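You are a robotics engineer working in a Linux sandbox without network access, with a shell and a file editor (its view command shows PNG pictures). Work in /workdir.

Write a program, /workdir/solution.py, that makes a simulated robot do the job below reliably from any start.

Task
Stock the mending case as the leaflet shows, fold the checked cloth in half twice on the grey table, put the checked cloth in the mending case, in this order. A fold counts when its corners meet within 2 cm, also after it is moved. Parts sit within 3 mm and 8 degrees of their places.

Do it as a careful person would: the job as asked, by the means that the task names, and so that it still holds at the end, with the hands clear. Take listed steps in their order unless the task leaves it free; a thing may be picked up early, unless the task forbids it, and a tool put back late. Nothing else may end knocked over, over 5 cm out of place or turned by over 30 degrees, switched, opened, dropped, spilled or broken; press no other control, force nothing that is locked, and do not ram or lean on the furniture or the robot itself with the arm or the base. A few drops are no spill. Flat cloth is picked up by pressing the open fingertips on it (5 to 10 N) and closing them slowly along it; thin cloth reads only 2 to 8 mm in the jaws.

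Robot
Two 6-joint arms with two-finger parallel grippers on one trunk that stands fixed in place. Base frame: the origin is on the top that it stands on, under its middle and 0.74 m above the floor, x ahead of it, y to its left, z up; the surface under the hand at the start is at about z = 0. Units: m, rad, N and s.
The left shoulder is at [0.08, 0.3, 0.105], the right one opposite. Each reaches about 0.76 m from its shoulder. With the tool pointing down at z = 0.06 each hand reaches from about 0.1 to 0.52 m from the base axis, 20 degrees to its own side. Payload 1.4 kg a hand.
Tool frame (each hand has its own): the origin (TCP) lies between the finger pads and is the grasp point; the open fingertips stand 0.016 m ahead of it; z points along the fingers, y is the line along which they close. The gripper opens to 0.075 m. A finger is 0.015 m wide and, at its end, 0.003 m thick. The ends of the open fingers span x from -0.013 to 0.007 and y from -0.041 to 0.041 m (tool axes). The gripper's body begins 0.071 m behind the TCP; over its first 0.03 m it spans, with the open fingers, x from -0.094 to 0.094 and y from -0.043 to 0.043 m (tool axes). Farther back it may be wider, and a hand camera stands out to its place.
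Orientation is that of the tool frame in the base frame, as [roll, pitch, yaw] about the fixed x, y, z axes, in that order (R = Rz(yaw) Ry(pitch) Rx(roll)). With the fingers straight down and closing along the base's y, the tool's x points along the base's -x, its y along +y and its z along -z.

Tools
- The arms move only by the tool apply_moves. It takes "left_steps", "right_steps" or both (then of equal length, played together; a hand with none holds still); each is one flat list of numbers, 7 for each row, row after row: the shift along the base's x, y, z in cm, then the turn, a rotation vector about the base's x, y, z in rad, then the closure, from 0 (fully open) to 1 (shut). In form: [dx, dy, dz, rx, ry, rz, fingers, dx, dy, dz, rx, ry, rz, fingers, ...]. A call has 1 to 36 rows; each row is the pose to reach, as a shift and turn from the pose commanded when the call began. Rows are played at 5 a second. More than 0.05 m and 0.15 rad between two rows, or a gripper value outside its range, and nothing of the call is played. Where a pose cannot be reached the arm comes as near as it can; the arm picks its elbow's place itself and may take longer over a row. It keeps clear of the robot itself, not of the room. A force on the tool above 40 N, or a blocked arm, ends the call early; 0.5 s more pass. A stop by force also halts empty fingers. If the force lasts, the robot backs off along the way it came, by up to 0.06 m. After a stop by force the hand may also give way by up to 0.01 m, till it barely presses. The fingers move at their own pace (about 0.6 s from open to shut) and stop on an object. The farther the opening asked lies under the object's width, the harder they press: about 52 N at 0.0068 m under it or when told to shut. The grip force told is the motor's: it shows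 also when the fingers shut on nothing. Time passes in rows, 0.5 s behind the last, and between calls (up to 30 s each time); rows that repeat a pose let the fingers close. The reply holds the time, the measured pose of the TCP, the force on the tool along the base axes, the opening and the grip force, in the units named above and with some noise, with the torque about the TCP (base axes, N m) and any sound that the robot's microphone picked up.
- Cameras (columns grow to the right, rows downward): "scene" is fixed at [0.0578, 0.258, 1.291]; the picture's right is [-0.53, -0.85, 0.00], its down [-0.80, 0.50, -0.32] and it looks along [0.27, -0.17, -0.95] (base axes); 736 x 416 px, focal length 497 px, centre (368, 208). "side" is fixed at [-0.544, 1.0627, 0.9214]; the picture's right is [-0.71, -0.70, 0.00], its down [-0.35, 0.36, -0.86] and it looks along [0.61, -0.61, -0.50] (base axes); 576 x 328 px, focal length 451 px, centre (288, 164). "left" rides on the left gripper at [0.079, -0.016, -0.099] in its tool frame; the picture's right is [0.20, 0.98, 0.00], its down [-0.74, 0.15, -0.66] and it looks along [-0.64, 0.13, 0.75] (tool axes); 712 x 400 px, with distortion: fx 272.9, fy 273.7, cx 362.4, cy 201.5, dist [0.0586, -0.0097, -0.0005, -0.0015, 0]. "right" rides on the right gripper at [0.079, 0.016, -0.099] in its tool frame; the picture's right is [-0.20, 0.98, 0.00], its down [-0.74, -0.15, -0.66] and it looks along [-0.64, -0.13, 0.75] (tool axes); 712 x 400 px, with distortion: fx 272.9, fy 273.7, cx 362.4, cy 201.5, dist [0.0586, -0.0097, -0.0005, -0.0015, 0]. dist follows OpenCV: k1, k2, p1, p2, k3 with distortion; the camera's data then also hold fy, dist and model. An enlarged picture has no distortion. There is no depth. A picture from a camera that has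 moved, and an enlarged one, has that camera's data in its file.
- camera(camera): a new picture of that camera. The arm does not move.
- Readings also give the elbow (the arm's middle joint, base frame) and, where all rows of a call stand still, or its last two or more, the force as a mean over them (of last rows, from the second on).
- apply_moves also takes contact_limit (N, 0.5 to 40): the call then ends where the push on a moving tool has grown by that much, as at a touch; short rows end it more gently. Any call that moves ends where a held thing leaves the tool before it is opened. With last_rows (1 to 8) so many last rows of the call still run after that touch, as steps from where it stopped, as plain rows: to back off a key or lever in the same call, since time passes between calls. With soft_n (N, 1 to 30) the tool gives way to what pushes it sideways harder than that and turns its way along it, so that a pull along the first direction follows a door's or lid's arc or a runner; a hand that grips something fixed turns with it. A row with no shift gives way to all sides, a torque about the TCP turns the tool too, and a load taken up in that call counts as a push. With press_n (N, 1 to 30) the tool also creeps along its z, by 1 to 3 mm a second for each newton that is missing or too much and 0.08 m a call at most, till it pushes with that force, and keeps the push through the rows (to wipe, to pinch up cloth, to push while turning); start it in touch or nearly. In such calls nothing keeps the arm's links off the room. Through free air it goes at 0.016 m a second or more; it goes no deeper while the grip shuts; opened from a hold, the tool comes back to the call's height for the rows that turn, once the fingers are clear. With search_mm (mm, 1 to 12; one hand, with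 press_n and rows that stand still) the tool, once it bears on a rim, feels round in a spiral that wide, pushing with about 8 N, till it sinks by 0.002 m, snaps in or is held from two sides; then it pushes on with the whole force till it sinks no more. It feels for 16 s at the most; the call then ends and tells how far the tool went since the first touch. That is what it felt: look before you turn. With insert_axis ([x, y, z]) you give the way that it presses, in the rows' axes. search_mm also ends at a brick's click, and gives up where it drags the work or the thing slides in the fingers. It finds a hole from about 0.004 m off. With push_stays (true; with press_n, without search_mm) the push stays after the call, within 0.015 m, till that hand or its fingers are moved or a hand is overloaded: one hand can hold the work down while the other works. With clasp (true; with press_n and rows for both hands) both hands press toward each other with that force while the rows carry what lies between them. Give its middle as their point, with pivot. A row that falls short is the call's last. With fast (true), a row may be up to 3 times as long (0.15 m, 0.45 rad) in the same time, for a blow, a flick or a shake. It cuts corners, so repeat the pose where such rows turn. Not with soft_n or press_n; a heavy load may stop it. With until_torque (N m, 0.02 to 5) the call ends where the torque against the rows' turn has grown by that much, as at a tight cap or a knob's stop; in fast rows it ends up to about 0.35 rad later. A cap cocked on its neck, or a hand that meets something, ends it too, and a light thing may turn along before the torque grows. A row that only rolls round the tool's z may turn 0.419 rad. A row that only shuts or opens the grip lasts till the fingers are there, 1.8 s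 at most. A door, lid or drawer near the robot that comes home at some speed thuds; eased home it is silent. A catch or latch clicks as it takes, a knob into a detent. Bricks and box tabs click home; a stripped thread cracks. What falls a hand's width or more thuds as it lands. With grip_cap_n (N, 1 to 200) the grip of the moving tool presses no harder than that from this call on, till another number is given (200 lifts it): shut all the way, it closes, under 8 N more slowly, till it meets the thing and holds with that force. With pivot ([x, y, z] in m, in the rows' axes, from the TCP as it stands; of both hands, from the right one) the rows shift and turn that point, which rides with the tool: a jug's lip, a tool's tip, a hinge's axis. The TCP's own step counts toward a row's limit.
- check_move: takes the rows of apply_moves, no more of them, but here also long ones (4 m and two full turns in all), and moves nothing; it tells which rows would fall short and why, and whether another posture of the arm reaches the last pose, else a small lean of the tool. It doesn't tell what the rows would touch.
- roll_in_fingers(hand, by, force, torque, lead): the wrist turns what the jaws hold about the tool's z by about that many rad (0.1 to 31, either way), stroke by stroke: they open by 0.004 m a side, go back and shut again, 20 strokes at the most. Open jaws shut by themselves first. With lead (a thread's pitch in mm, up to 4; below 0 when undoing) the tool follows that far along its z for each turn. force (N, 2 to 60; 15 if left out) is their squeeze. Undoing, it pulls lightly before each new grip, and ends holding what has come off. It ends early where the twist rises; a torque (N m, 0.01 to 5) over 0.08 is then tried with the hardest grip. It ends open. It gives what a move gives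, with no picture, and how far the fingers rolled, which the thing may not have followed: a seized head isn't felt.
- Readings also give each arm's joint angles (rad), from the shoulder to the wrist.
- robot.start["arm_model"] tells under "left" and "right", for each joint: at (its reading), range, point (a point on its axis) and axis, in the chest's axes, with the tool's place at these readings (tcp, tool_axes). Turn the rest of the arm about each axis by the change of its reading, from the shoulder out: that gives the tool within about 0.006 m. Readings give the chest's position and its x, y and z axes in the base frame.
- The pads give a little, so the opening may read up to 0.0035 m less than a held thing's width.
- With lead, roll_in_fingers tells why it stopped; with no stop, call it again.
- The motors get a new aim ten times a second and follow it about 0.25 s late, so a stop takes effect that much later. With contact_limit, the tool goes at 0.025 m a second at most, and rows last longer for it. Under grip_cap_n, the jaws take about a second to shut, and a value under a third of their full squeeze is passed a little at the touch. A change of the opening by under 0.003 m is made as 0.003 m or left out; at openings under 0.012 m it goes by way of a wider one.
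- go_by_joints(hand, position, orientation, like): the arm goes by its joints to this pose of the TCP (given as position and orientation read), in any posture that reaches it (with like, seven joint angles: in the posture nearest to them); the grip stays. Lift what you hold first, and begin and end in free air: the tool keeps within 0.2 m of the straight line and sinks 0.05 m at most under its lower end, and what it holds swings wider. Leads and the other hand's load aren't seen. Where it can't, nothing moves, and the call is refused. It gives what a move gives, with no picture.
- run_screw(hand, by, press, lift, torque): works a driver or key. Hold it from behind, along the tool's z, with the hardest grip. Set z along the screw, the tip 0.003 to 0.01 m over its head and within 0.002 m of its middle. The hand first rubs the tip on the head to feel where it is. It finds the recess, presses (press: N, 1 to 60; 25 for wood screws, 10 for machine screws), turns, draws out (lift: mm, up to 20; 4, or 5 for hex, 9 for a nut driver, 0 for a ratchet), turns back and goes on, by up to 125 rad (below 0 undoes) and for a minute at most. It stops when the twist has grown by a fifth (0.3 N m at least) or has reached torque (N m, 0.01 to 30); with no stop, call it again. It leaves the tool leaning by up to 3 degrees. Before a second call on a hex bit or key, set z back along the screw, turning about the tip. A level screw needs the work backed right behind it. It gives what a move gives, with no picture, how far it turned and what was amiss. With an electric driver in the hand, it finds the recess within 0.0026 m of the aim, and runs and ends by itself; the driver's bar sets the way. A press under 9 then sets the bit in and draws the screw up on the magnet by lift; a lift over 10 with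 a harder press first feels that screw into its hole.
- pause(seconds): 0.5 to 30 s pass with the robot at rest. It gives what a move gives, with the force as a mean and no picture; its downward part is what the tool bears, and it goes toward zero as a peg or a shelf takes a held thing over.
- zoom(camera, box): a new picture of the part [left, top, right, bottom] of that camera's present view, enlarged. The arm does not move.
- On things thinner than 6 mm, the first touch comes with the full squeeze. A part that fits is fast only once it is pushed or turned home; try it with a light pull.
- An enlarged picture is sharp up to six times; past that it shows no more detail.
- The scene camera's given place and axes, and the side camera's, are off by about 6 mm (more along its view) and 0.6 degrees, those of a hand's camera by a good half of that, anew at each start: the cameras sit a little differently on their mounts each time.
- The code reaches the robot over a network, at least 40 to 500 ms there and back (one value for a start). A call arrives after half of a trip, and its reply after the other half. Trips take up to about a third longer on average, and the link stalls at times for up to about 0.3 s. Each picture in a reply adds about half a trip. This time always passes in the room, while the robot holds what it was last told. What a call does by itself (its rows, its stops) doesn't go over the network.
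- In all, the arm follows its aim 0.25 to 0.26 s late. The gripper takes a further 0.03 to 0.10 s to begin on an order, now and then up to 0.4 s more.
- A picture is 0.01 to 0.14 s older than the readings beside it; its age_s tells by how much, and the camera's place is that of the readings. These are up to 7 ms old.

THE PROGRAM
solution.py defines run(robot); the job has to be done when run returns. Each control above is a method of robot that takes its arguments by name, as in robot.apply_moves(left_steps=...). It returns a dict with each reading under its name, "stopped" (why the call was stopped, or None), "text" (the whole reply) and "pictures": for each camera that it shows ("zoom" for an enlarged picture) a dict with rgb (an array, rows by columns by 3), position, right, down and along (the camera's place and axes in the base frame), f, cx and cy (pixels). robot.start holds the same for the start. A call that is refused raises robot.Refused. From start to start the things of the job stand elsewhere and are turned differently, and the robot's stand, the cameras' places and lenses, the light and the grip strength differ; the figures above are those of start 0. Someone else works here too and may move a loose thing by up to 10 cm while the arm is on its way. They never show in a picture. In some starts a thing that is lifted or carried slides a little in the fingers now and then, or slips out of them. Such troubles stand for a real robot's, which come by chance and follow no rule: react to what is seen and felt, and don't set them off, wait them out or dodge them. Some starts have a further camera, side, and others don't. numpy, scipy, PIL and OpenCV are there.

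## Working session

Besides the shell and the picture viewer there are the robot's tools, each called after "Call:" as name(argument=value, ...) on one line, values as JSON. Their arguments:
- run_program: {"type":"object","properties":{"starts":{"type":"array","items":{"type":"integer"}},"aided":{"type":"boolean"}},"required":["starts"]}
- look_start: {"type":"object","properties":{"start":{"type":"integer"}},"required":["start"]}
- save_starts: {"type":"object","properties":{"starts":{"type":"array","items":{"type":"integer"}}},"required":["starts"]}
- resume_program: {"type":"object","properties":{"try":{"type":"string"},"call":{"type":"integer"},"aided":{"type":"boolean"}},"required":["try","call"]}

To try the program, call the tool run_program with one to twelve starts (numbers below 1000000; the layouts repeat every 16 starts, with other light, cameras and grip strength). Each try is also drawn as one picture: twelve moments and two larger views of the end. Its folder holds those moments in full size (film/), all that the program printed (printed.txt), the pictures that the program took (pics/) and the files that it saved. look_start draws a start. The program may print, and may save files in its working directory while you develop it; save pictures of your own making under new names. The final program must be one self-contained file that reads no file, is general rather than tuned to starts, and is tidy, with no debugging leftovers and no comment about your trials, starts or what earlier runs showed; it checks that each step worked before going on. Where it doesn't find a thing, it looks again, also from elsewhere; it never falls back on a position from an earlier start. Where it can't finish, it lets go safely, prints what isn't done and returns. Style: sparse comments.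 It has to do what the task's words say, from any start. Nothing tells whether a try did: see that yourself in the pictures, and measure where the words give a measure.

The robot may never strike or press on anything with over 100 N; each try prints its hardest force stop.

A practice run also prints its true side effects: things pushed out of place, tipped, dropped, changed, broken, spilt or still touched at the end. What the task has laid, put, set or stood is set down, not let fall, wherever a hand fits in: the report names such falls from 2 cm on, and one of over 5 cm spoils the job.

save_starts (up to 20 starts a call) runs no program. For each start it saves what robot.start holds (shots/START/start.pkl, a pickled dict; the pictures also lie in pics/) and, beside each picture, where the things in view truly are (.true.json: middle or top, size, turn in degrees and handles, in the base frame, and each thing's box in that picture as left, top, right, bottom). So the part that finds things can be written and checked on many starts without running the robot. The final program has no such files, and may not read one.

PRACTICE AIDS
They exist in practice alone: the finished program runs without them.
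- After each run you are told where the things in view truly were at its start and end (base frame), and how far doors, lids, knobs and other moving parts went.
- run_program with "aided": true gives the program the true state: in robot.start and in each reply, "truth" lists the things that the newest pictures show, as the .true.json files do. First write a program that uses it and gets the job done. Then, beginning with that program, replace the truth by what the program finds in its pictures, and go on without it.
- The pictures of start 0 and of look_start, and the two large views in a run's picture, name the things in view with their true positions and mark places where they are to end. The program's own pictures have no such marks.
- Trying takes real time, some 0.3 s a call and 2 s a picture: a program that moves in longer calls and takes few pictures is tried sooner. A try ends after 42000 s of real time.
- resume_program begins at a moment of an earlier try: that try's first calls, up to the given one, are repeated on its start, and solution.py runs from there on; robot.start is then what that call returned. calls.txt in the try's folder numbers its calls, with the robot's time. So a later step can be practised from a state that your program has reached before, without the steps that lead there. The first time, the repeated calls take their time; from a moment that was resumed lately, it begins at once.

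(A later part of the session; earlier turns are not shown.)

Call:
run_program(starts=[13,29,45,61,77,93], aided=true)

```text
start 13: the program ran to its end; ended at 142 s after 79 calls; force stops 0; side effects: none; picture: runs/032_start13/film.png
truly, at the start (base frame, m): cotton spool middle [0.056, -0.473, 0.017], turned -27.0 degrees; cotton spool middle [0.288, -0.62, 0.017], turned 107.0 degrees; cotton spool middle [0.468, -0.498, 0.017], turned 150.0 degrees; cotton spool middle [0.14, -0.47, 0.017], turned 128.0 degrees; cotton spool middle [0.198, -0.545, 0.017], turned -156.0 degrees; pin pot middle [0.396, -0.567, 0.013], turned 113.0 degrees; thimble middle [0.585, -0.343, 0.011], turned 150.0 degrees; needle tube middle [0.487, -0.581, 0.031], turned -117.0 degrees; tape measure middle [0.256, -0.475, 0.008], turned 70.0 degrees; checked cloth middle [0.334, 0.066, 0.001], its own corners [[0.168, 0.244, 0.002], [0.159, -0.089, 0.001], [0.491, -0.105, 0.001], [0.5, 0.229, 0.001]], 100% lying open; grey table top [0.298, -0.07, 0.0], turned -90.0 degrees; mending case top [0.391, -0.292, 0.005], turned -90.0 degrees; mending kit leaflet middle [0.613, 0.055, 0.143], turned -87.0 degrees
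truly, at the end (base frame, m): cotton spool middle [0.056, -0.473, 0.017], turned -27.0 degrees; cotton spool middle [0.288, -0.62, 0.017], turned 107.0 degrees; cotton spool middle [0.468, -0.498, 0.017], turned 150.0 degrees; cotton spool middle [0.198, -0.545, 0.017], turned -156.0 degrees; pin pot middle [0.396, -0.567, 0.013], turned 113.0 degrees; thimble middle [0.585, -0.343, 0.011], turned 150.0 degrees; needle tube middle [0.487, -0.581, 0.031], turned -117.0 degrees; tape measure middle [0.256, -0.475, 0.008], turned 70.0 degrees; checked cloth middle [0.341, 0.144, 0.008], its own corners [[0.408, 0.227, 0.004], [0.401, 0.194, 0.043], [0.405, 0.145, 0.017], [0.418, 0.224, 0.001]], 25% lying open; grey table top [0.298, -0.07, 0.0], turned -90.0 degrees; mending case top [0.391, -0.292, 0.005], turned -90.0 degrees; mending case middle [0.348, -0.292, 0.017], turned -90.0 degrees; mending kit leaflet middle [0.613, 0.055, 0.143], turned -87.0 degrees

start 29: the program ran to its end; ended at 179 s after 91 calls; force stops 0; side effects: none; picture: runs/032_start29/film.png
truly, at the start (base frame, m): cotton spool middle [0.056, -0.473, 0.017], turned -27.0 degrees; cotton spool middle [0.288, -0.62, 0.017], turned 107.0 degrees; cotton spool middle [0.468, -0.498, 0.017], turned 150.0 degrees; cotton spool middle [0.14, -0.47, 0.017], turned 128.0 degrees; cotton spool middle [0.198, -0.545, 0.017], turned -156.0 degrees; pin pot middle [0.396, -0.567, 0.013], turned 113.0 degrees; thimble middle [0.585, -0.343, 0.011], turned 150.0 degrees; needle tube middle [0.487, -0.581, 0.031], turned -117.0 degrees; tape measure middle [0.256, -0.475, 0.008], turned 70.0 degrees; checked cloth middle [0.334, 0.066, 0.001], its own corners [[0.168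, 0.244, 0.002], [0.159, -0.089, 0.001], [0.491, -0.105, 0.001], [0.5, 0.229, 0.001]], 100% lying open; grey table top [0.298, -0.07, 0.0], turned -90.0 degrees; mending case top [0.391, -0.292, 0.005], turned -90.0 degrees; mending kit leaflet middle [0.613, 0.055, 0.143], turned -87.0 degrees
truly, at the end (base frame, m): cotton spool middle [0.056, -0.473, 0.017], turned -27.0 degrees; cotton spool middle [0.288, -0.62, 0.017], turned 107.0 degrees; cotton spool middle [0.468, -0.498, 0.017], turned 150.0 degrees; cotton spool middle [0.14, -0.47, 0.017], turned 128.0 degrees; cotton spool middle [0.198, -0.545, 0.017], turned -156.0 degrees; pin pot middle [0.396, -0.567, 0.013], turned 113.0 degrees; thimble middle [0.585, -0.343, 0.011], turned 150.0 degrees; needle tube middle [0.487, -0.581, 0.031], turned -117.0 degrees; tape measure middle [0.256, -0.475, 0.008], turned 70.0 degrees; checked cloth middle [0.373, -0.287, 0.011], its own corners [[0.447, -0.197, 0.011], [0.431, -0.195, 0.008], [0.435, -0.214, 0.013], [0.434, -0.195, 0.006]], 26% lying open; grey table top [0.298, -0.07, 0.0], turned -90.0 degrees; mending case top [0.391, -0.292, 0.005], turned -90.0 degrees; mending kit leaflet middle [0.613, 0.055, 0.143], turned -87.0 degrees; mending case middle [0.348, -0.292, 0.017], turned -90.0 degrees

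start 45: the program ran to its end; ended at 23 s after 16 calls; force stops 0; side effects: none; picture: runs/032_start45/film.png
truly, at the start (base frame, m): cotton spool middle [0.056, -0.473, 0.017], turned -27.0 degrees; cotton spool middle [0.288, -0.62, 0.017], turned 107.0 degrees; cotton spool middle [0.468, -0.498, 0.017], turned 150.0 degrees; cotton spool middle [0.14, -0.47, 0.017], turned 128.0 degrees; cotton spool middle [0.198, -0.545, 0.017], turned -156.0 degrees; pin pot middle [0.396, -0.567, 0.013], turned 113.0 degrees; thimble middle [0.585, -0.343, 0.011], turned 150.0 degrees; needle tube middle [0.487, -0.581, 0.031], turned -117.0 degrees; tape measure middle [0.256, -0.475, 0.008], turned 70.0 degrees; checked cloth middle [0.334, 0.066, 0.001], its own corners [[0.168, 0.244, 0.002], [0.159, -0.089, 0.001], [0.491, -0.105, 0.001], [0.5, 0.229, 0.001]], 100% lying open; grey table top [0.298, -0.07, 0.0], turned -90.0 degrees; mending case top [0.391, -0.292, 0.005], turned -90.0 degrees; mending kit leaflet middle [0.613, 0.055, 0.143], turned -87.0 degrees
truly, at the end (base frame, m): cotton spool middle [0.056, -0.473, 0.017], turned -27.0 degrees; cotton spool middle [0.288, -0.62, 0.017], turned 107.0 degrees; cotton spool middle [0.468, -0.498, 0.017], turned 150.0 degrees; cotton spool middle [0.198, -0.545, 0.017], turned -156.0 degrees; pin pot middle [0.396, -0.567, 0.013], turned 113.0 degrees; thimble middle [0.585, -0.343, 0.011], turned 150.0 degrees; needle tube middle [0.487, -0.581, 0.031], turned -117.0 degrees; tape measure middle [0.256, -0.475, 0.008], turned 70.0 degrees; checked cloth middle [0.334, 0.066, 0.001], its own corners [[0.168, 0.244, 0.002], [0.159, -0.089, 0.001], [0.491, -0.105, 0.001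], [0.5, 0.229, 0.001]], 100% lying open; grey table top [0.298, -0.07, 0.0], turned -90.0 degrees; mending case top [0.391, -0.292, 0.005], turned -90.0 degrees; mending kit leaflet middle [0.613, 0.055, 0.143], turned -87.0 degrees

start 61: the program ran to its end; ended at 137 s after 77 calls; force stops 0; side effects: none; picture: runs/032_start61/film.png
truly, at the start (base frame, m): cotton spool middle [0.056, -0.473, 0.017], turned -27.0 degrees; cotton spool middle [0.288, -0.62, 0.017], turned 107.0 degrees; cotton spool middle [0.468, -0.498, 0.017], turned 150.0 degrees; cotton spool middle [0.14, -0.47, 0.017], turned 128.0 degrees; cotton spool middle [0.198, -0.545, 0.017], turned -156.0 degrees; pin pot middle [0.396, -0.567, 0.013], turned 113.0 degrees; thimble middle [0.585, -0.343, 0.011], turned 150.0 degrees; needle tube middle [0.487, -0.581, 0.031], turned -117.0 degrees; tape measure middle [0.256, -0.475, 0.008], turned 70.0 degrees; checked cloth middle [0.334, 0.066, 0.001], its own corners [[0.168, 0.244, 0.002], [0.159, -0.089, 0.001], [0.491, -0.105, 0.001], [0.5, 0.229, 0.001]], 100% lying open; grey table top [0.298, -0.07, 0.0], turned -90.0 degrees; mending case top [0.391, -0.292, 0.005], turned -90.0 degrees; mending kit leaflet middle [0.613, 0.055, 0.143], turned -87.0 degrees
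truly, at the end (base frame, m): cotton spool middle [0.056, -0.473, 0.017], turned -27.0 degrees; cotton spool middle [0.288, -0.62, 0.017], turned 107.0 degrees; cotton spool middle [0.468, -0.498, 0.017], turned 150.0 degrees; cotton spool middle [0.14, -0.47, 0.017], turned 128.0 degrees; cotton spool middle [0.198, -0.545, 0.017], turned -156.0 degrees; pin pot middle [0.396, -0.567, 0.013], turned 113.0 degrees; thimble middle [0.585, -0.343, 0.011], turned 150.0 degrees; needle tube middle [0.487, -0.581, 0.031], turned -117.0 degrees; tape measure middle [0.256, -0.475, 0.008], turned 70.0 degrees; checked cloth middle [0.352, 0.159, 0.007], its own corners [[0.462, 0.224, 0.001], [0.405, 0.232, 0.003], [0.403, 0.222, 0.035], [0.416, 0.24, 0.001]], 26% lying open; grey table top [0.298, -0.07, 0.0], turned -90.0 degrees; mending case top [0.391, -0.292, 0.005], turned -90.0 degrees; mending case middle [0.348, -0.292, 0.017], turned -90.0 degrees; mending kit leaflet middle [0.613, 0.055, 0.143], turned -87.0 degrees

start 77: the program ran to its end; ended at 140 s after 81 calls; force stops 0; side effects: none; picture: runs/032_start77/film.png
truly, at the start (base frame, m): cotton spool middle [0.056, -0.473, 0.017], turned -27.0 degrees; cotton spool middle [0.288, -0.62, 0.017], turned 107.0 degrees; cotton spool middle [0.468, -0.498, 0.017], turned 150.0 degrees; cotton spool middle [0.14, -0.47, 0.017], turned 128.0 degrees; cotton spool middle [0.198, -0.545, 0.017], turned -156.0 degrees; pin pot middle [0.396, -0.567, 0.013], turned 113.0 degrees; thimble middle [0.585, -0.343, 0.011], turned 150.0 degrees; needle tube middle [0.487, -0.581, 0.031], turned -117.0 degrees; tape measure middle [0.256, -0.475, 0.008], turned 70.0 degrees;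 checked cloth middle [0.334, 0.066, 0.001], its own corners [[0.168, 0.244, 0.002], [0.159, -0.089, 0.001], [0.491, -0.105, 0.001], [0.5, 0.229, 0.001]], 100% lying open; grey table top [0.298, -0.07, 0.0], turned -90.0 degrees; mending case top [0.391, -0.292, 0.005], turned -90.0 degrees; mending kit leaflet middle [0.613, 0.055, 0.143], turned -87.0 degrees
truly, at the end (base frame, m): cotton spool middle [0.056, -0.473, 0.017], turned -27.0 degrees; cotton spool middle [0.288, -0.62, 0.017], turned 107.0 degrees; cotton spool middle [0.468, -0.498, 0.017], turned 150.0 degrees; cotton spool middle [0.198, -0.545, 0.017], turned -156.0 degrees; pin pot middle [0.396, -0.567, 0.013], turned 113.0 degrees; thimble middle [0.585, -0.343, 0.011], turned 150.0 degrees; needle tube middle [0.487, -0.581, 0.031], turned -117.0 degrees; tape measure middle [0.256, -0.475, 0.008], turned 70.0 degrees; checked cloth middle [0.311, 0.202, 0.005], its own corners [[0.386, 0.296, 0.004], [0.372, 0.287, 0.009], [0.364, 0.271, 0.027], [0.37, 0.294, 0.001]], 27% lying open; grey table top [0.298, -0.07, 0.0], turned -90.0 degrees; mending case top [0.391, -0.292, 0.005], turned -90.0 degrees; mending case middle [0.348, -0.292, 0.017], turned -90.0 degrees; mending kit leaflet middle [0.613, 0.055, 0.143], turned -87.0 degrees

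start 93: the program ran to its end; ended at 145 s after 101 calls; force stops 0; side effects: none; picture: runs/032_start93/film.png
truly, at the start (base frame, m): cotton spool middle [0.056, -0.473, 0.017], turned -27.0 degrees; cotton spool middle [0.288, -0.62, 0.017], turned 107.0 degrees; cotton spool middle [0.468, -0.498, 0.017], turned 150.0 degrees; cotton spool middle [0.14, -0.47, 0.017], turned 128.0 degrees; cotton spool middle [0.198, -0.545, 0.017], turned -156.0 degrees; pin pot middle [0.396, -0.567, 0.013], turned 113.0 degrees; thimble middle [0.585, -0.343, 0.011], turned 150.0 degrees; needle tube middle [0.487, -0.581, 0.031], turned -117.0 degrees; tape measure middle [0.256, -0.475, 0.008], turned 70.0 degrees; checked cloth middle [0.334, 0.066, 0.001], its own corners [[0.168, 0.244, 0.002], [0.159, -0.089, 0.001], [0.491, -0.105, 0.001], [0.5, 0.229, 0.001]], 100% lying open; grey table top [0.298, -0.07, 0.0], turned -90.0 degrees; mending case top [0.391, -0.292, 0.005], turned -90.0 degrees; mending kit leaflet middle [0.613, 0.055, 0.143], turned -87.0 degrees
truly, at the end (base frame, m): cotton spool middle [0.056, -0.473, 0.017], turned -27.0 degrees; cotton spool middle [0.288, -0.62, 0.017], turned 107.0 degrees; cotton spool middle [0.468, -0.498, 0.017], turned 150.0 degrees; cotton spool middle [0.14, -0.47, 0.017], turned 128.0 degrees; cotton spool middle [0.198, -0.545, 0.017], turned -156.0 degrees; pin pot middle [0.396, -0.567, 0.013], turned 113.0 degrees; thimble middle [0.585, -0.343, 0.011], turned 150.0 degrees; needle tube middle [0.487, -0.581, 0.031], turned -117.0 degrees; tape measure middle [0.256, -0.475, 0.008], turned 70.0 degrees; checked cloth middle [0.328, 0.146, 0.007], its own corners [[0.243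, 0.227, 0.002], [0.249, 0.215, 0.015], [0.254, 0.229, 0.003], [0.25, 0.224, 0.003]], 26% lying open; grey table top [0.298, -0.07, 0.0], turned -90.0 degrees; mending case top [0.391, -0.292, 0.005], turned -90.0 degrees; mending case middle [0.348, -0.292, 0.017], turned -90.0 degrees; mending kit leaflet middle [0.613, 0.055, 0.143], turned -87.0 degrees
```

```bash
cd /workdir && ./cg 032 | grep -v '^edge'; python3 lp.py '032*' 6 330 -7 -6 -5 | head -1
```

```text
== 13
sheet [337. 56.] 1.52 [339. 345.] 0.93 | 168,244,2 159,-89,1 491,-105,1 500,229,1 | max 0 0.002 1.0
GAP 1.6 2.2
down | 03:37,5 z23,1 12:50,-13 z15,1 | max 53 0.025 0.52
open | 03:30,5 z38,1 12:2,-10 z13,1 | max 47 0.04 0.51
smooth | 03:48,-4 z17,1 12:-2,-11 z8,1 | max 50 0.022 0.51
sheet [335. 48.] 1.49 [334. 168.] 0.93 | 03:48,-4 z17,1 12:-2,-11 z8,1 | max 50 0.022 0.51
GAP 3.2
down | @402,203 3,13,10 -11,5,33 -8,-26,31 16,9,1 | max 51 0.038 0.24
open | @406,223 -2,8,4 -4,9,21 -6,-20,43 12,4,1 | max 51 0.055 0.25
smooth | @408,198 0,30,4 -7,-4,43 -3,-52,17 10,26,1 | max 83 0.043 0.25
sheet [346. 136.] 0.01 [170. 157.] 0.90 | @408,198 0,30,4 -7,-4,43 -3,-52,17 10,26,1 | max 83 0.043 0.25
CRASH ~~~~~~~~^^^^^^^^^^^^^^^^^^^^^^^^^^^^^^
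 File "solution.py", line 1741, in pinch
 arm.travel(backed(tool, .04))
 ~~~~~~~~~~^^^^^^^^^^^^^^^^^^^
 File "solution.py", line 1005, in travel
 raise Trouble(f'the {self.side} arm has no free way')
<run_path>.Trouble: the right arm has no free way
== 29
sheet [334. 74.] 1.52 [339. 345.] 0.93 | 168,244,2 159,-89,1 491,-105,1 500,229,1 | max 0 0.002 1.0
GAP 2.9 2.5
down | 03:37,19 z31,1 12:18,-19 z20,1 | max 51 0.041 0.52
open | 03:-7,7 z14,1 12:0,-13 z8,1 | max 16 0.018 0.52
smooth | 03:-5,4 z15,1 12:-2,-10 z5,1 | max 15 0.016 0.51
sheet [309. 79.] 0.05 [171. 335.] 0.92 | 03:-5,4 z15,1 12:-2,-10 z5,1 | max 15 0.016 0.51
GAP 3.0
down | @358,209 22,23,8 -20,-22,39 -16,-27,48 12,25,1 | max 75 0.048 0.26
open | @366,238 10,12,6 -7,-10,39 -3,-16,35 0,14,1 | max 45 0.041 0.26
smooth | @365,240 11,10,6 -9,14,12 -1,-34,34 0,10,1 | max 55 0.041 0.26
sheet [306. 171.] 0.16 [169. 177.] 0.88 | @365,240 11,10,6 -9,14,12 -1,-34,34 0,10,1 | max 55 0.041 0.26
GAP 3.6
laid | @437,-200 10,3,11 -6,5,8 -2,-14,12 -3,5,6 | max 20 0.055 0.24
sheet [367. -272.] 0.05 [167. 170.] 0.89 | @437,-200 10,3,11 -6,5,8 -2,-14,13 -3,5,6 | max 20 0.046 0.26
== 45
sheet [326. 59.] 1.51 [340. 347.] 0.92 | 168,244,2 159,-89,1 491,-105,1 500,229,1 | max 0 0.002 1.0
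CRASH ~~~~~~~^^^^^^^^^^^^^^^^^^^^^^^^^
 File "solution.py", line 1741, in pinch
 arm.travel(backed(tool, .04))
 ~~~~~~~~~~^^^^^^^^^^^^^^^^^^^
 File "solution.py", line 1005, in travel
 raise Trouble(f'the {self.side} arm has no free way')
<run_path>.Trouble: the right arm has no free way
== 61
sheet [325. 71.] 1.53 [339. 346.] 0.92 | 168,244,2 159,-89,1 491,-105,1 500,229,1 | max 0 0.002 1.0
GAP 2.4 2.1
down | 03:7,44 z34,1 12:55,-31 z3,1 | max 63 0.034 0.48
open | 03:-4,17 z1,1 12:-7,-10 z25,1 | max 26 0.028 0.48
smooth | 03:-25,18 z1,1 12:-12,-10 z21,1 | max 30 0.023 0.47
sheet [347. 83.] 1.53 [337. 168.] 0.88 | 03:-25,18 z1,1 12:-12,-10 z21,1 | max 30 0.023 0.47
GAP 3.9
down | @419,219 40,3,1 -18,9,5 -19,-30,23 -3,19,1 | max 71 0.059 0.25
open | @419,236 39,-2,1 -20,2,3 -14,-12,42 -6,12,1 | max 67 0.042 0.27
smooth | @422,230 40,-6,1 -16,2,3 -18,-8,35 -6,10,1 | max 68 0.035 0.26
sheet [352. 164.] 1.48 [166. 189.] 0.87 | @422,230 40,-6,1 -16,2,3 -18,-8,35 -6,10,1 | max 68 0.035 0.26
CRASH ~~~~~~~~^^^^^^^^^^^^^^^^^^^^^^^^^^^^^^
 File "solution.py", line 1741, in pinch
 arm.travel(backed(tool, .04))
 ~~~~~~~~~~^^^^^^^^^^^^^^^^^^^
 File "solution.py", line 1005, in travel
 raise Trouble(f'the {self.side} arm has no free way')
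<run_path>.Trouble: the right arm has no free way
== 77
sheet [336. 70.] 1.52 [339. 346.] 0.92 | 168,244,2 159,-89,1 491,-105,1 500,229,1 | max 0 0.002 1.0
GAP 2.6 2.6
down | 03:31,-2 z15,1 12:38,-8 z21,1 | max 43 0.03 0.5
open | 03:29,2 z26,1 12:39,-18 z23,1 | max 48 0.033 0.51
smooth | 03:-11,2 z12,1 12:0,-6 z14,1 | max 15 0.017 0.51
sheet [312. 82.] 0.04 [168. 335.] 0.94 | 03:-11,2 z12,1 12:0,-6 z14,1 | max 15 0.017 0.51
GAP 3.2
down | @374,229 16,9,7 -2,4,21 -16,-20,33 1,8,1 | max 50 0.033 0.26
open | @372,246 15,10,7 -1,3,28 -15,-23,37 0,9,1 | max 53 0.037 0.26
smooth | @373,287 13,9,4 -1,0,9 -9,-16,27 -3,7,1 | max 40 0.031 0.27
sheet [318. 207.] 0.15 [175. 168.] 0.91 | @373,287 13,9,4 -1,0,9 -9,-16,27 -3,7,1 | max 40 0.031 0.27
CRASH ~~~~~~~~^^^^^^^^^^^^^^^^^^^^^^^^^^^^^^
 File "solution.py", line 1741, in pinch
 arm.travel(backed(tool, .04))
 ~~~~~~~~~~^^^^^^^^^^^^^^^^^^^
 File "solution.py", line 1005, in travel
 raise Trouble(f'the {self.side} arm has no free way')
<run_path>.Trouble: the right arm has no free way
== 93
sheet [331. 79.] 1.52 [339. 347.] 0.92 | 168,244,2 159,-89,1 491,-105,1 500,229,1 | max 0 0.002 1.0
GAP 2.5 2.7
down | 03:58,-15 z2,8 12:43,9 z1,26 | max 60 0.026 0.5
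open | 03:8,-4 z2,11 12:-3,5 z1,10 | max 12 0.017 0.51
smooth | 03:7,-3 z2,6 12:-2,4 z1,9 | max 9 0.016 0.52
sheet [330. 74.] 0.01 [169. 344.] 0.93 | 03:7,-3 z2,6 12:-2,4 z1,9 | max 9 0.016 0.52
GAP 3.4
down | @259,208 -13,15,2 16,-42,57 4,15,28 -6,12,6 | max 84 0.057 0.25
open | @249,226 -6,3,2 0,-7,24 4,4,13 1,0,6 | max 24 0.034 0.25
smooth | @249,224 -6,3,2 0,-9,15 5,5,3 1,0,3 | max 19 0.033 0.26
sheet [328. 160.] 0.02 [171. 172.] 0.93 | @249,224 -6,3,2 0,-9,15 5,5,3 1,0,3 | max 19 0.033 0.26
check right hand would fall short: row 14, 15, 16, 17 (row 14: the arm would meet the other arm; short by 0.013 m and 0.017 rad; no clear posture reaches the last pose from here; it does with the tool turne
check right hand would fall short: row 14, 15, 16, 17 (row 14: the arm would meet the other arm; short by 0.013 m and 0.017 rad; no clear posture reaches the last pose from here; it does with the tool turne
check right hand would fall short: row 14, 15, 16, 17 (row 14: the arm would meet the other arm; short by 0.022 m and 0.035 rad; no clear posture reaches the last pose from here; it does with the tool turne
check right hand would fall short: row 17, 18, 19, 20, 21 (row 17: the arm would meet the other arm; short by 0.01 m and 0.017 rad; no clear posture reaches the last pose from here; it does with the tool tu
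check right hand would fall short: row 17, 18, 19, 20, 21 (row 17: the arm would meet the other arm; short by 0.019 m and 0.07 rad; no clear posture reaches the last pose from here; it does with the tool tu
check right hand would fall short: row 15, 16, 17, 18 (row 15: the arm would meet the other arm; short by 0.005 m and 0.017 rad; no clear posture reaches the last pose from here; it does with the tool turne
check right hand would fall short: row 22, 23, 24 (row 22: the arm would meet the other arm; short by 0.013 m and 0.017 rad; no clear posture reaches the last pose from here; it does with the tool turned by
check right hand would fall short: row 21, 22, 23, 24, 25 (row 21: the arm would meet the other arm; short by 0.012 m and 0.017 rad; no clear posture reaches the last pose from here; it does with the tool t
check right hand would fall short: row 16, 17, 18, 19, 20 (row 16: the arm would meet the other arm; short by 0.016 m and 0.017 rad; no clear posture reaches the last pose from here; it does with the tool t
check right hand would fall short: row 25, 26, 27 (row 25: the arm would meet the other arm; short by 0.013 m and 0.035 rad; no clear posture reaches the last pose from here; it does with the tool turned by
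check right hand would fall short: row 20, 21, 22, 23 (row 20: the arm would meet the other arm; short by 0.011 m and 0.035 rad; no clear posture reaches the last pose from here; it does with the tool turne
check right hand would fall short: row 29, 30 (row 29: the arm would meet the other arm; short by 0.013 m and 0.035 rad; no clear posture reaches the last pose from here; it does with the tool turned by [0.
check right hand would fall short: row 21, 22, 23, 24, 25, 26 (row 21: the arm would meet the other arm; short by 0.011 m and 0.07 rad; no clear posture reaches the last pose from here; it does with the too
check right hand would fall short: row 18, 19, 20, 21, 22 (row 18: the arm would meet the other arm; short by 0.014 m and 0.07 rad; no clear posture reaches the last pose from here; it does with the tool tu
check right hand would fall short: row 25, 26, 27, 28, 29, 30 (row 25: the arm would meet the other arm; short by 0.009 m and 0.07 rad; no clear posture reaches the last pose from here; it does with the too
check right hand would fall short: row 20, 21, 22, 23 (row 20: the arm would meet the other arm; short by 0.011 m and 0.035 rad; no clear posture reaches the last pose from here; it does with the tool turne
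check right hand would fall short: row 24, 25, 26, 27, 28, 29 (row 24: the arm would meet the other arm; short by 0.012 m and 0.035 rad; no clear posture reaches the last pose from here; it does with the to
check right hand would fall short: row 28, 29, 30 (row 28: the arm would meet the other arm; short by 0.011 m and 0.035 rad; no clear posture reaches the last pose from here; it does with the tool turned by
check right hand would fall short: row 28, 29, 30 (row 28: the arm would meet the other arm; short by 0.036 m and 0.087 rad; no clear posture reaches the last pose from here; it does with the tool turned by
check right hand would fall short: row 28, 29, 30 (row 28: the arm would meet the other arm; short by 0.026 m and 0.07 rad; no clear posture reaches the last pose from here; it does with the tool turned by 
check right hand would fall short: row 28, 29, 30 (row 28: the arm would meet the other arm; short by 0.033 m and 0.122 rad; no clear posture reaches the last pose from here; it does with the tool turned by
check right hand would fall short: row 19, 20, 21, 22, 23, 24, 25 (row 19: the arm would meet the other arm; short by 0.027 m and 0.122 rad; no clear posture reaches the last pose from here; it does with th
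CRASH ~~~~~~~~^^^^^^^^^^^^^^^^^^^^^^^^^^^^^^
 File "solution.py", line 1741, in pinch
 arm.travel(backed(tool, .04))
 ~~~~~~~~~~^^^^^^^^^^^^^^^^^^^
 File "solution.py", line 1005, in travel
 raise Trouble(f'the {self.side} arm has no free way')
<run_path>.Trouble: the right arm has no free wayTraceback (most recent call last):
  File "/workdir/lp.py", line 13, in <module>
    sel=eval(f'fs[{a}]');
  File "<string>", line 1, in <module>
IndexError: list index out of range
```

View /workdir/v/a.png

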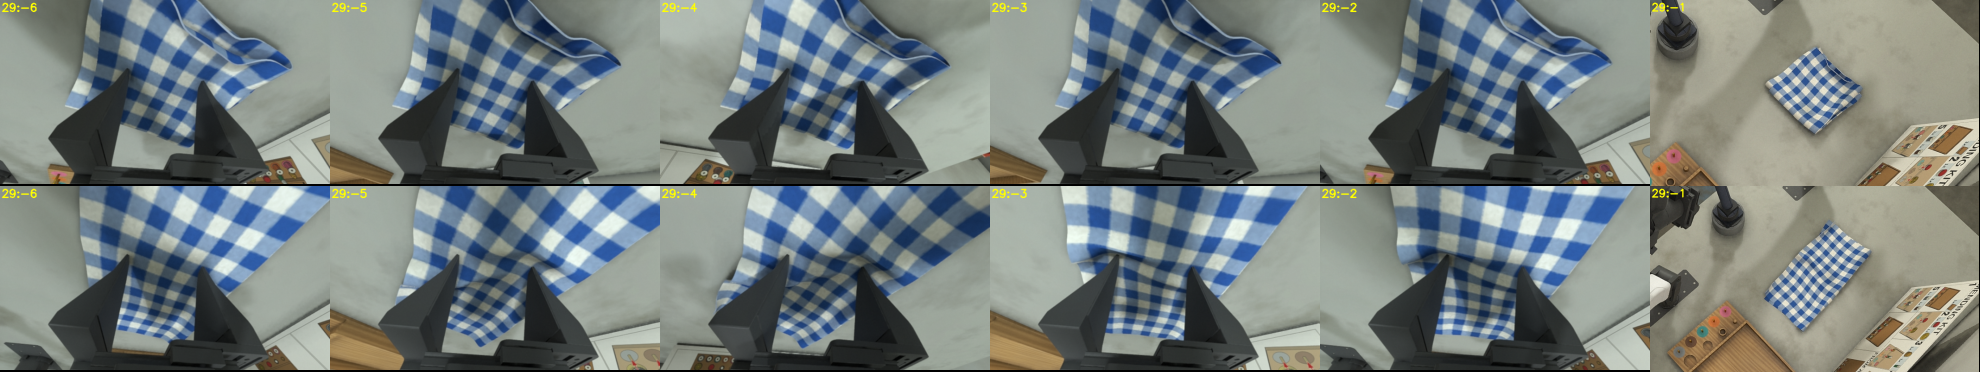

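```bash
cd /workdir && cat > wv.py <<'E'
"""wv.py RUNGLOB cols width expr : montage of views; expr over who (last caller), cam, k (index among matches of same who), N"""
from devlib import *
ims=[]
for d in sorted(glob.glob(f'/workdir/runs/{sys.argv[1]}'),key=lambda d:int(d.split('start')[1])):
    cnt={}
    for m in runviews(d.split('/')[-1]):
        who=[w for w in m['who'] if not w.startswith('<')][-1]; cam=m['camera']; k=cnt[who]=cnt.get(who,-1)+1; n=m['n']
        if eval(sys.argv[4]):
            im=cv2.imread(m['file']); h,w=im.shape[:2]
            if sys.argv[5:] and cam!='scene': im=im[:int(h*.7),int(w*.15):int(w*.85)].copy()
            cv2.putText(im,f"{d.split('start')[1]} {n} {who}",(3,20),0,.7,(0,255,255),2); ims.append(im)
mont(ims,'v/a.png',int(sys.argv[2]),int(sys.argv[3])); print(len(ims))
E
python3 wv.py '032*' 5 400 "who=='flip' and k==2 or who=='release' and k==2 or who=='smooth' and k==2 or who=='survey' and n>30 and n<85" crop
```

```text
25
```

View /workdir/v/a.png

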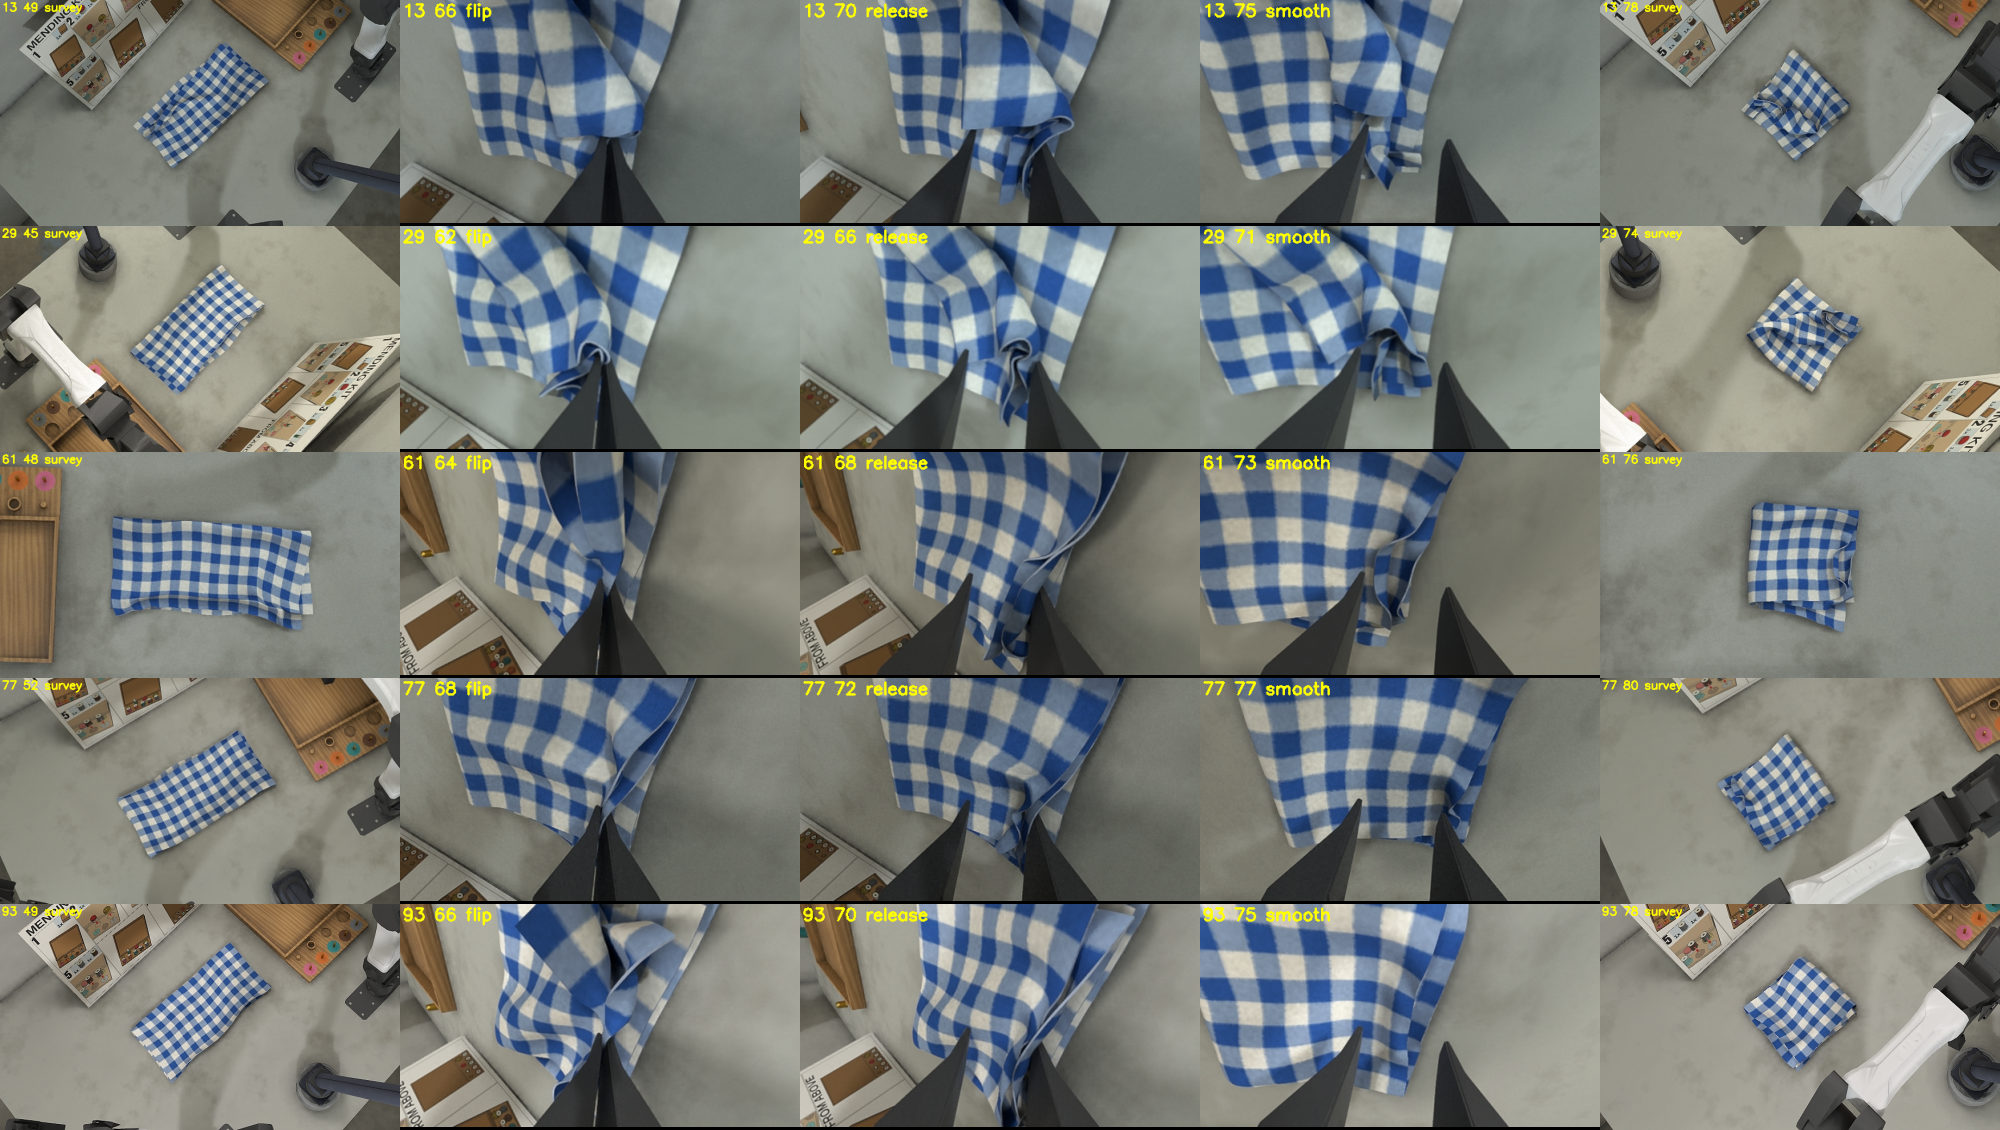

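```bash
cd /workdir
cat > x/c5.py <<'E'
def run(robot):
  try:
    f,rig=resume(robot); rig.look(); C=corners(); m=C.mean(0); c=place(f.sheet.frame); arm=rig.left; arm.set_opening(OPEN)
    m=m+place(rig.room.case)-[.211,-.292,0]
    for tgt,size in ((m,.035),(np.array([m[0],c[1]-.07,0.005]),.04),(c,.11)):
      for yaw in (-1.3,0.,1.3)[:3 if size<.1 else 1]:
        T=arm.viewpoints(tgt,(.15,.2) if size<.1 else (.25,.3),3000,.012); T=T[T[:,2,3]>.06]; d=unit(tgt-place(T@arm.mount))
        arm.go_to_any(T[np.argsort(-d@unit(rot(yaw*Z)@X-.5*Z))]); arm.look(tgt+grid([-size,size],[-size,size],[0]))
  except Exception: dev('CRASH',traceback.format_exc()[-700:])
E
python3 build.py x/peek.py x/c5.py runs/032_start93/state_fold2.pkl; grep STATE runs/032_start93/log.txt
```

```text
1932 lines
49 84s  STATE fold1
78 138s  STATE fold2
```

Call:
resume_program(try="032_start93", call=78, aided=true)

```text
start 93: the program ran to its end; ended at 181 s after 26 calls; force stops 0; side effects: none; picture: runs/033_start93/film.png
truly, at the start (base frame, m): cotton spool middle [0.056, -0.473, 0.017], turned -27.0 degrees; cotton spool middle [0.288, -0.62, 0.017], turned 107.0 degrees; cotton spool middle [0.468, -0.498, 0.017], turned 150.0 degrees; cotton spool middle [0.14, -0.47, 0.017], turned 128.0 degrees; cotton spool middle [0.198, -0.545, 0.017], turned -156.0 degrees; pin pot middle [0.396, -0.567, 0.013], turned 113.0 degrees; thimble middle [0.585, -0.343, 0.011], turned 150.0 degrees; needle tube middle [0.487, -0.581, 0.031], turned -117.0 degrees; tape measure middle [0.256, -0.475, 0.008], turned 70.0 degrees; checked cloth middle [0.334, 0.066, 0.001], its own corners [[0.168, 0.244, 0.002], [0.159, -0.089, 0.001], [0.491, -0.105, 0.001],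 [0.5, 0.229, 0.001]], 100% lying open; grey table top [0.298, -0.07, 0.0], turned -90.0 degrees; mending case top [0.391, -0.292, 0.005], turned -90.0 degrees; mending kit leaflet middle [0.613, 0.055, 0.143], turned -87.0 degrees
truly, at the end (base frame, m): cotton spool middle [0.056, -0.473, 0.017], turned -27.0 degrees; cotton spool middle [0.288, -0.62, 0.017], turned 107.0 degrees; cotton spool middle [0.468, -0.498, 0.017], turned 150.0 degrees; cotton spool middle [0.14, -0.47, 0.017], turned 128.0 degrees; cotton spool middle [0.198, -0.545, 0.017], turned -156.0 degrees; pin pot middle [0.396, -0.567, 0.013], turned 113.0 degrees; thimble middle [0.585, -0.343, 0.011], turned 150.0 degrees; needle tube middle [0.487, -0.581, 0.031], turned -117.0 degrees; tape measure middle [0.256, -0.475, 0.008], turned 70.0 degrees; checked cloth middle [0.328, 0.146, 0.007], its own corners [[0.243, 0.227, 0.002], [0.249, 0.215, 0.015], [0.254, 0.229, 0.003], [0.25, 0.224, 0.003]], 26% lying open; grey table top [0.298, -0.07, 0.0], turned -90.0 degrees; mending case top [0.391, -0.292, 0.005], turned -90.0 degrees; mending case middle [0.348, -0.292, 0.017], turned -90.0 degrees; mending kit leaflet middle [0.613, 0.055, 0.143], turned -87.0 degrees
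```

```bash
cd /workdir && ./cg 033 | head -5; python3 lp.py '033*' 3 660 -7:
```

```text
== 93
```

View /workdir/v/a.png

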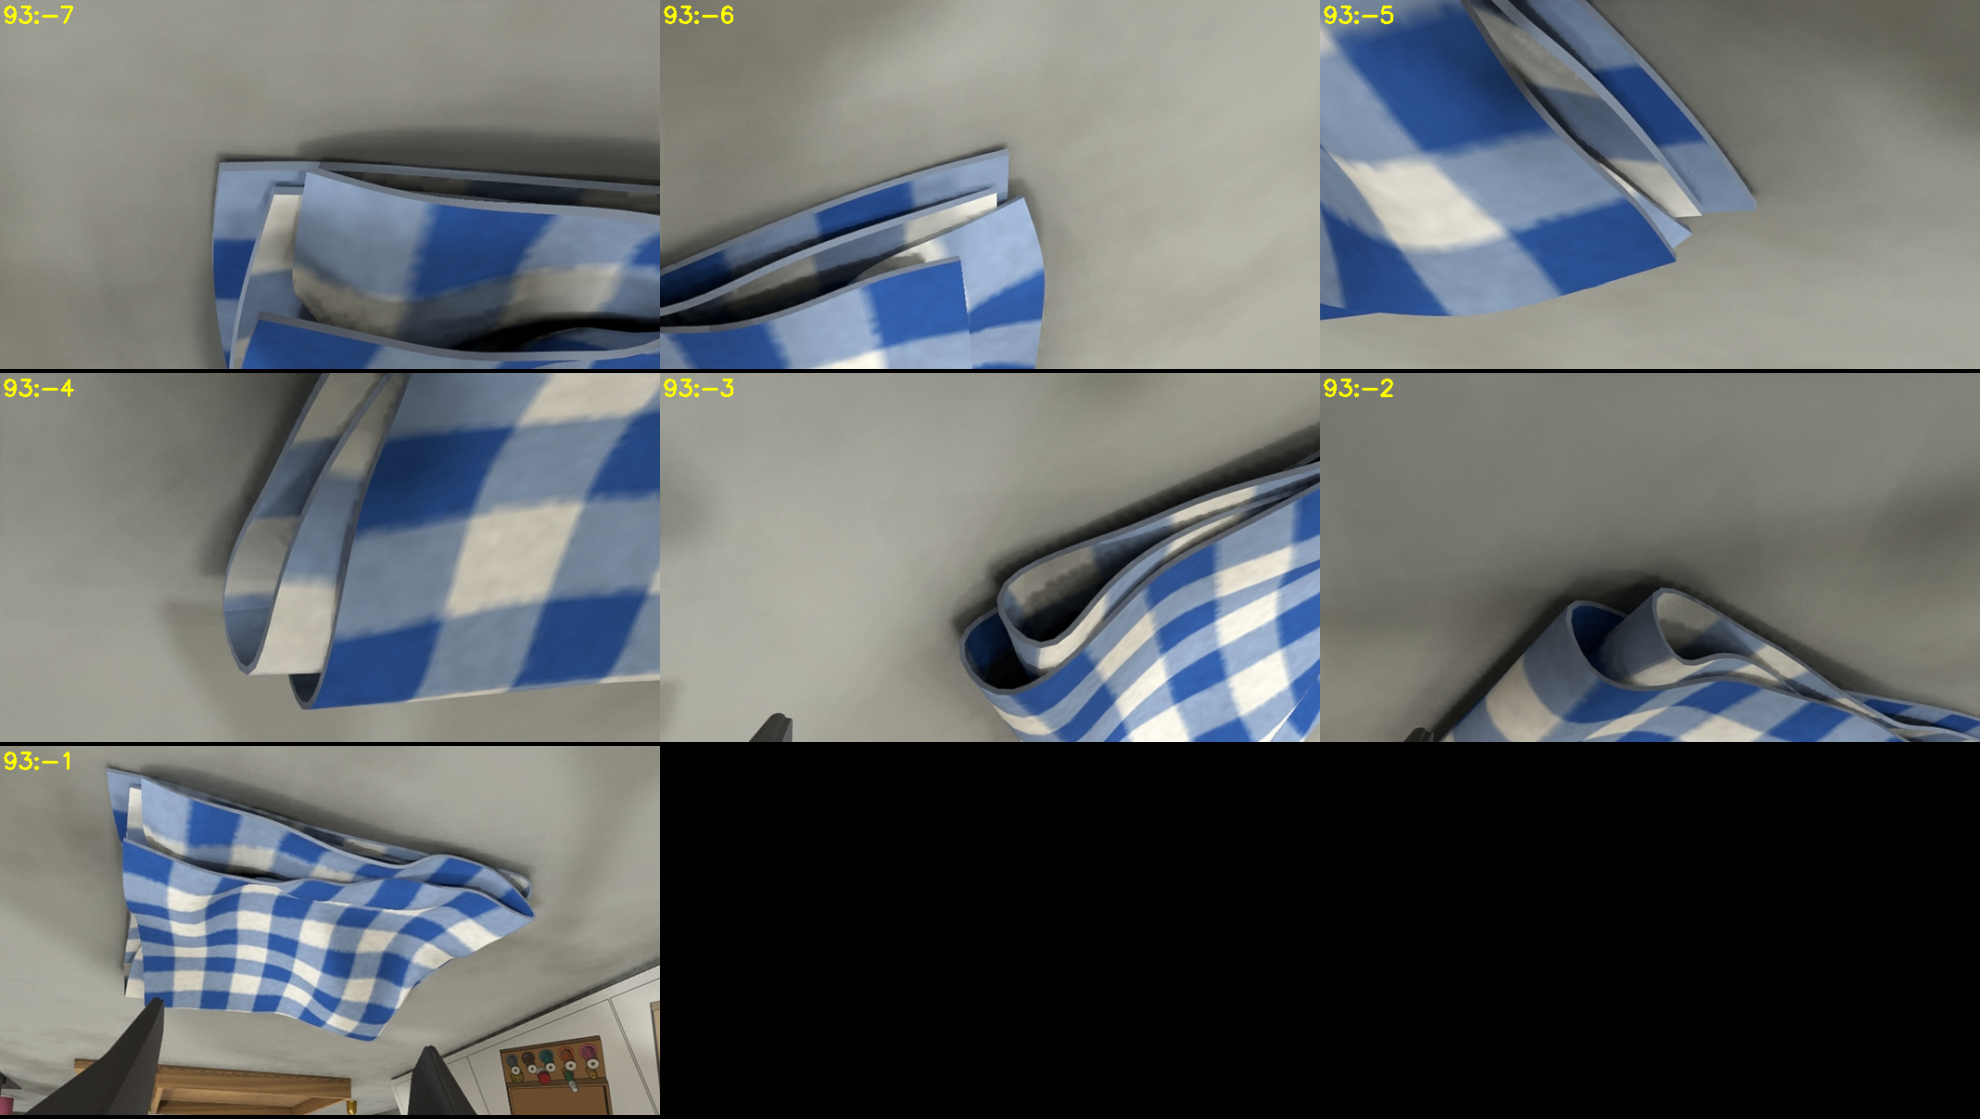

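```bash
cd /workdir && python3 - <<'E'
from ed import sub
s=open('x/flip.py').read()
s=s.replace("P=dict(inset=.06,k1=.03,k2=.025,off2=.015,tilt1=.3,tilt2=.5,spread=.003,low=1.,smooth=True)","P=dict(inset=.025,k1=.033,k2=.02,off2=0.,tilt1=.3,tilt2=.85,spread=.003,low=1.,smooth=True,shift=.007)")
s=s.replace("*far[:3,1]+h*Z,rot(share","*far[:3,1]+h*Z+P['shift']*(layers==1)*Y,rot(share")
s=s.replace("    f.sheet=Sheet(far@pose(-length/4*X),[length/2,width]); f.survey()","""    if layers==2:
        a=list(hands)[0]; p=flat(tip(T[a]))-.012*far[:3,0]; stroke(a,p,unit(G[a]-p)); a.look(); dev_cloth('stroke')
    f.sheet=Sheet(far@pose(-length/4*X),[length/2,width]); f.survey()""")
s+='''
def stroke(arm,p,d,reach=.075):
    T=at_tip(p,hand_down(heading(d)+np.array([1,-1])*PI/2)); T=T[arm.reaches(T,.05)&arm.reaches(shifted(T,reach/2*d),.05)]
    T=T[np.argsort(arm.effort(T)+9*(arm.clearance(shifted(T,reach/2*d+.02*Z),reach)<.005))]; t=swung(T[0],-.04*np.cross(Z,d))
    arm.set_opening(0.); arm.travel(shifted(t,.05*Z)); arm.glide(shifted(t,.008*Z),.008)
    ops=np.r_[0,0,0,np.linspace(0,reach,11)[1:]]
    arm.follow([arm.pressing(shifted(t,o/2*d),F) for o,F in zip(ops,np.r_[0,2,[4]*11])],ops); arm.glide(shifted(t,reach/2*d+.05*Z),.008)
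def slide(f,arm,to,turn=0.):
    c=place(f.sheet.frame); y=heading(arm.outward((c+to)/2))
    for lean in (0,.2,.4,.6):
        a,b=at_tip(c,hand_down(y-turn/2,lean)),at_tip(to,hand_down(y+turn/2,lean))
        if arm.reaches(np.array([a,b]),.1).all(): break
    arm.set_opening(OPEN); arm.travel(shifted(a,.06*Z)); arm.glide(shifted(a,.01*Z),.01)
    arm.follow([arm.pressing(a,F) for F in (0,2)]+[arm.pressing(t,3) for t in [a]+line(a,b,.01,.07)+[b,b]]); arm.glide(shifted(b,.06*Z),.01)
    f.sheet.frame=b@inverse(a)@f.sheet.frame; f.survey()
def stow(f):
    rig=f.rig; h=heading(f.sheet.frame[:3,0]); slide(f,rig.left,flat(apply(rig.room.case,TRAY_MIDDLE+.26*Y)),-((h+PI/4)%(PI/2)-PI/4))
    rig.left.stand_aside(grid(np.linspace(.1,.55,8),np.linspace(-.4,.2,12),[0])); save_state(f,rig,'slid'); f.stow(); f.survey()
'''
open('x/flip.py','w').write(s)
open('x/c8.py','w').write('''
def run(robot):
  try:
    n,rig=ready(robot); i=n//16; P.update(dir=(1,-1)[i%2],inset=(.02,.03)[i//2%2],low=(1,.6,.8)[i//4]); GATHER[2]=(.028,.032)[(i+i//4)%2]; f=Folder(rig)
    f.survey(); fold1(f); save_state(f,rig,'fold1'); fold2(f); save_state(f,rig,'fold2'); stow(f)
  except Exception: dev('CRASH',traceback.format_exc()[-200:].replace('\\n',' '))
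''')
E
sed -i 's/| grep -v STATE |/| grep -Ev "STATE|check|calibrated|table|edge off|max 0 0.002" |/' cg; python3 bx.py x/peek.py x/flip.py x/c8.py
```

```text
2003 lines
```

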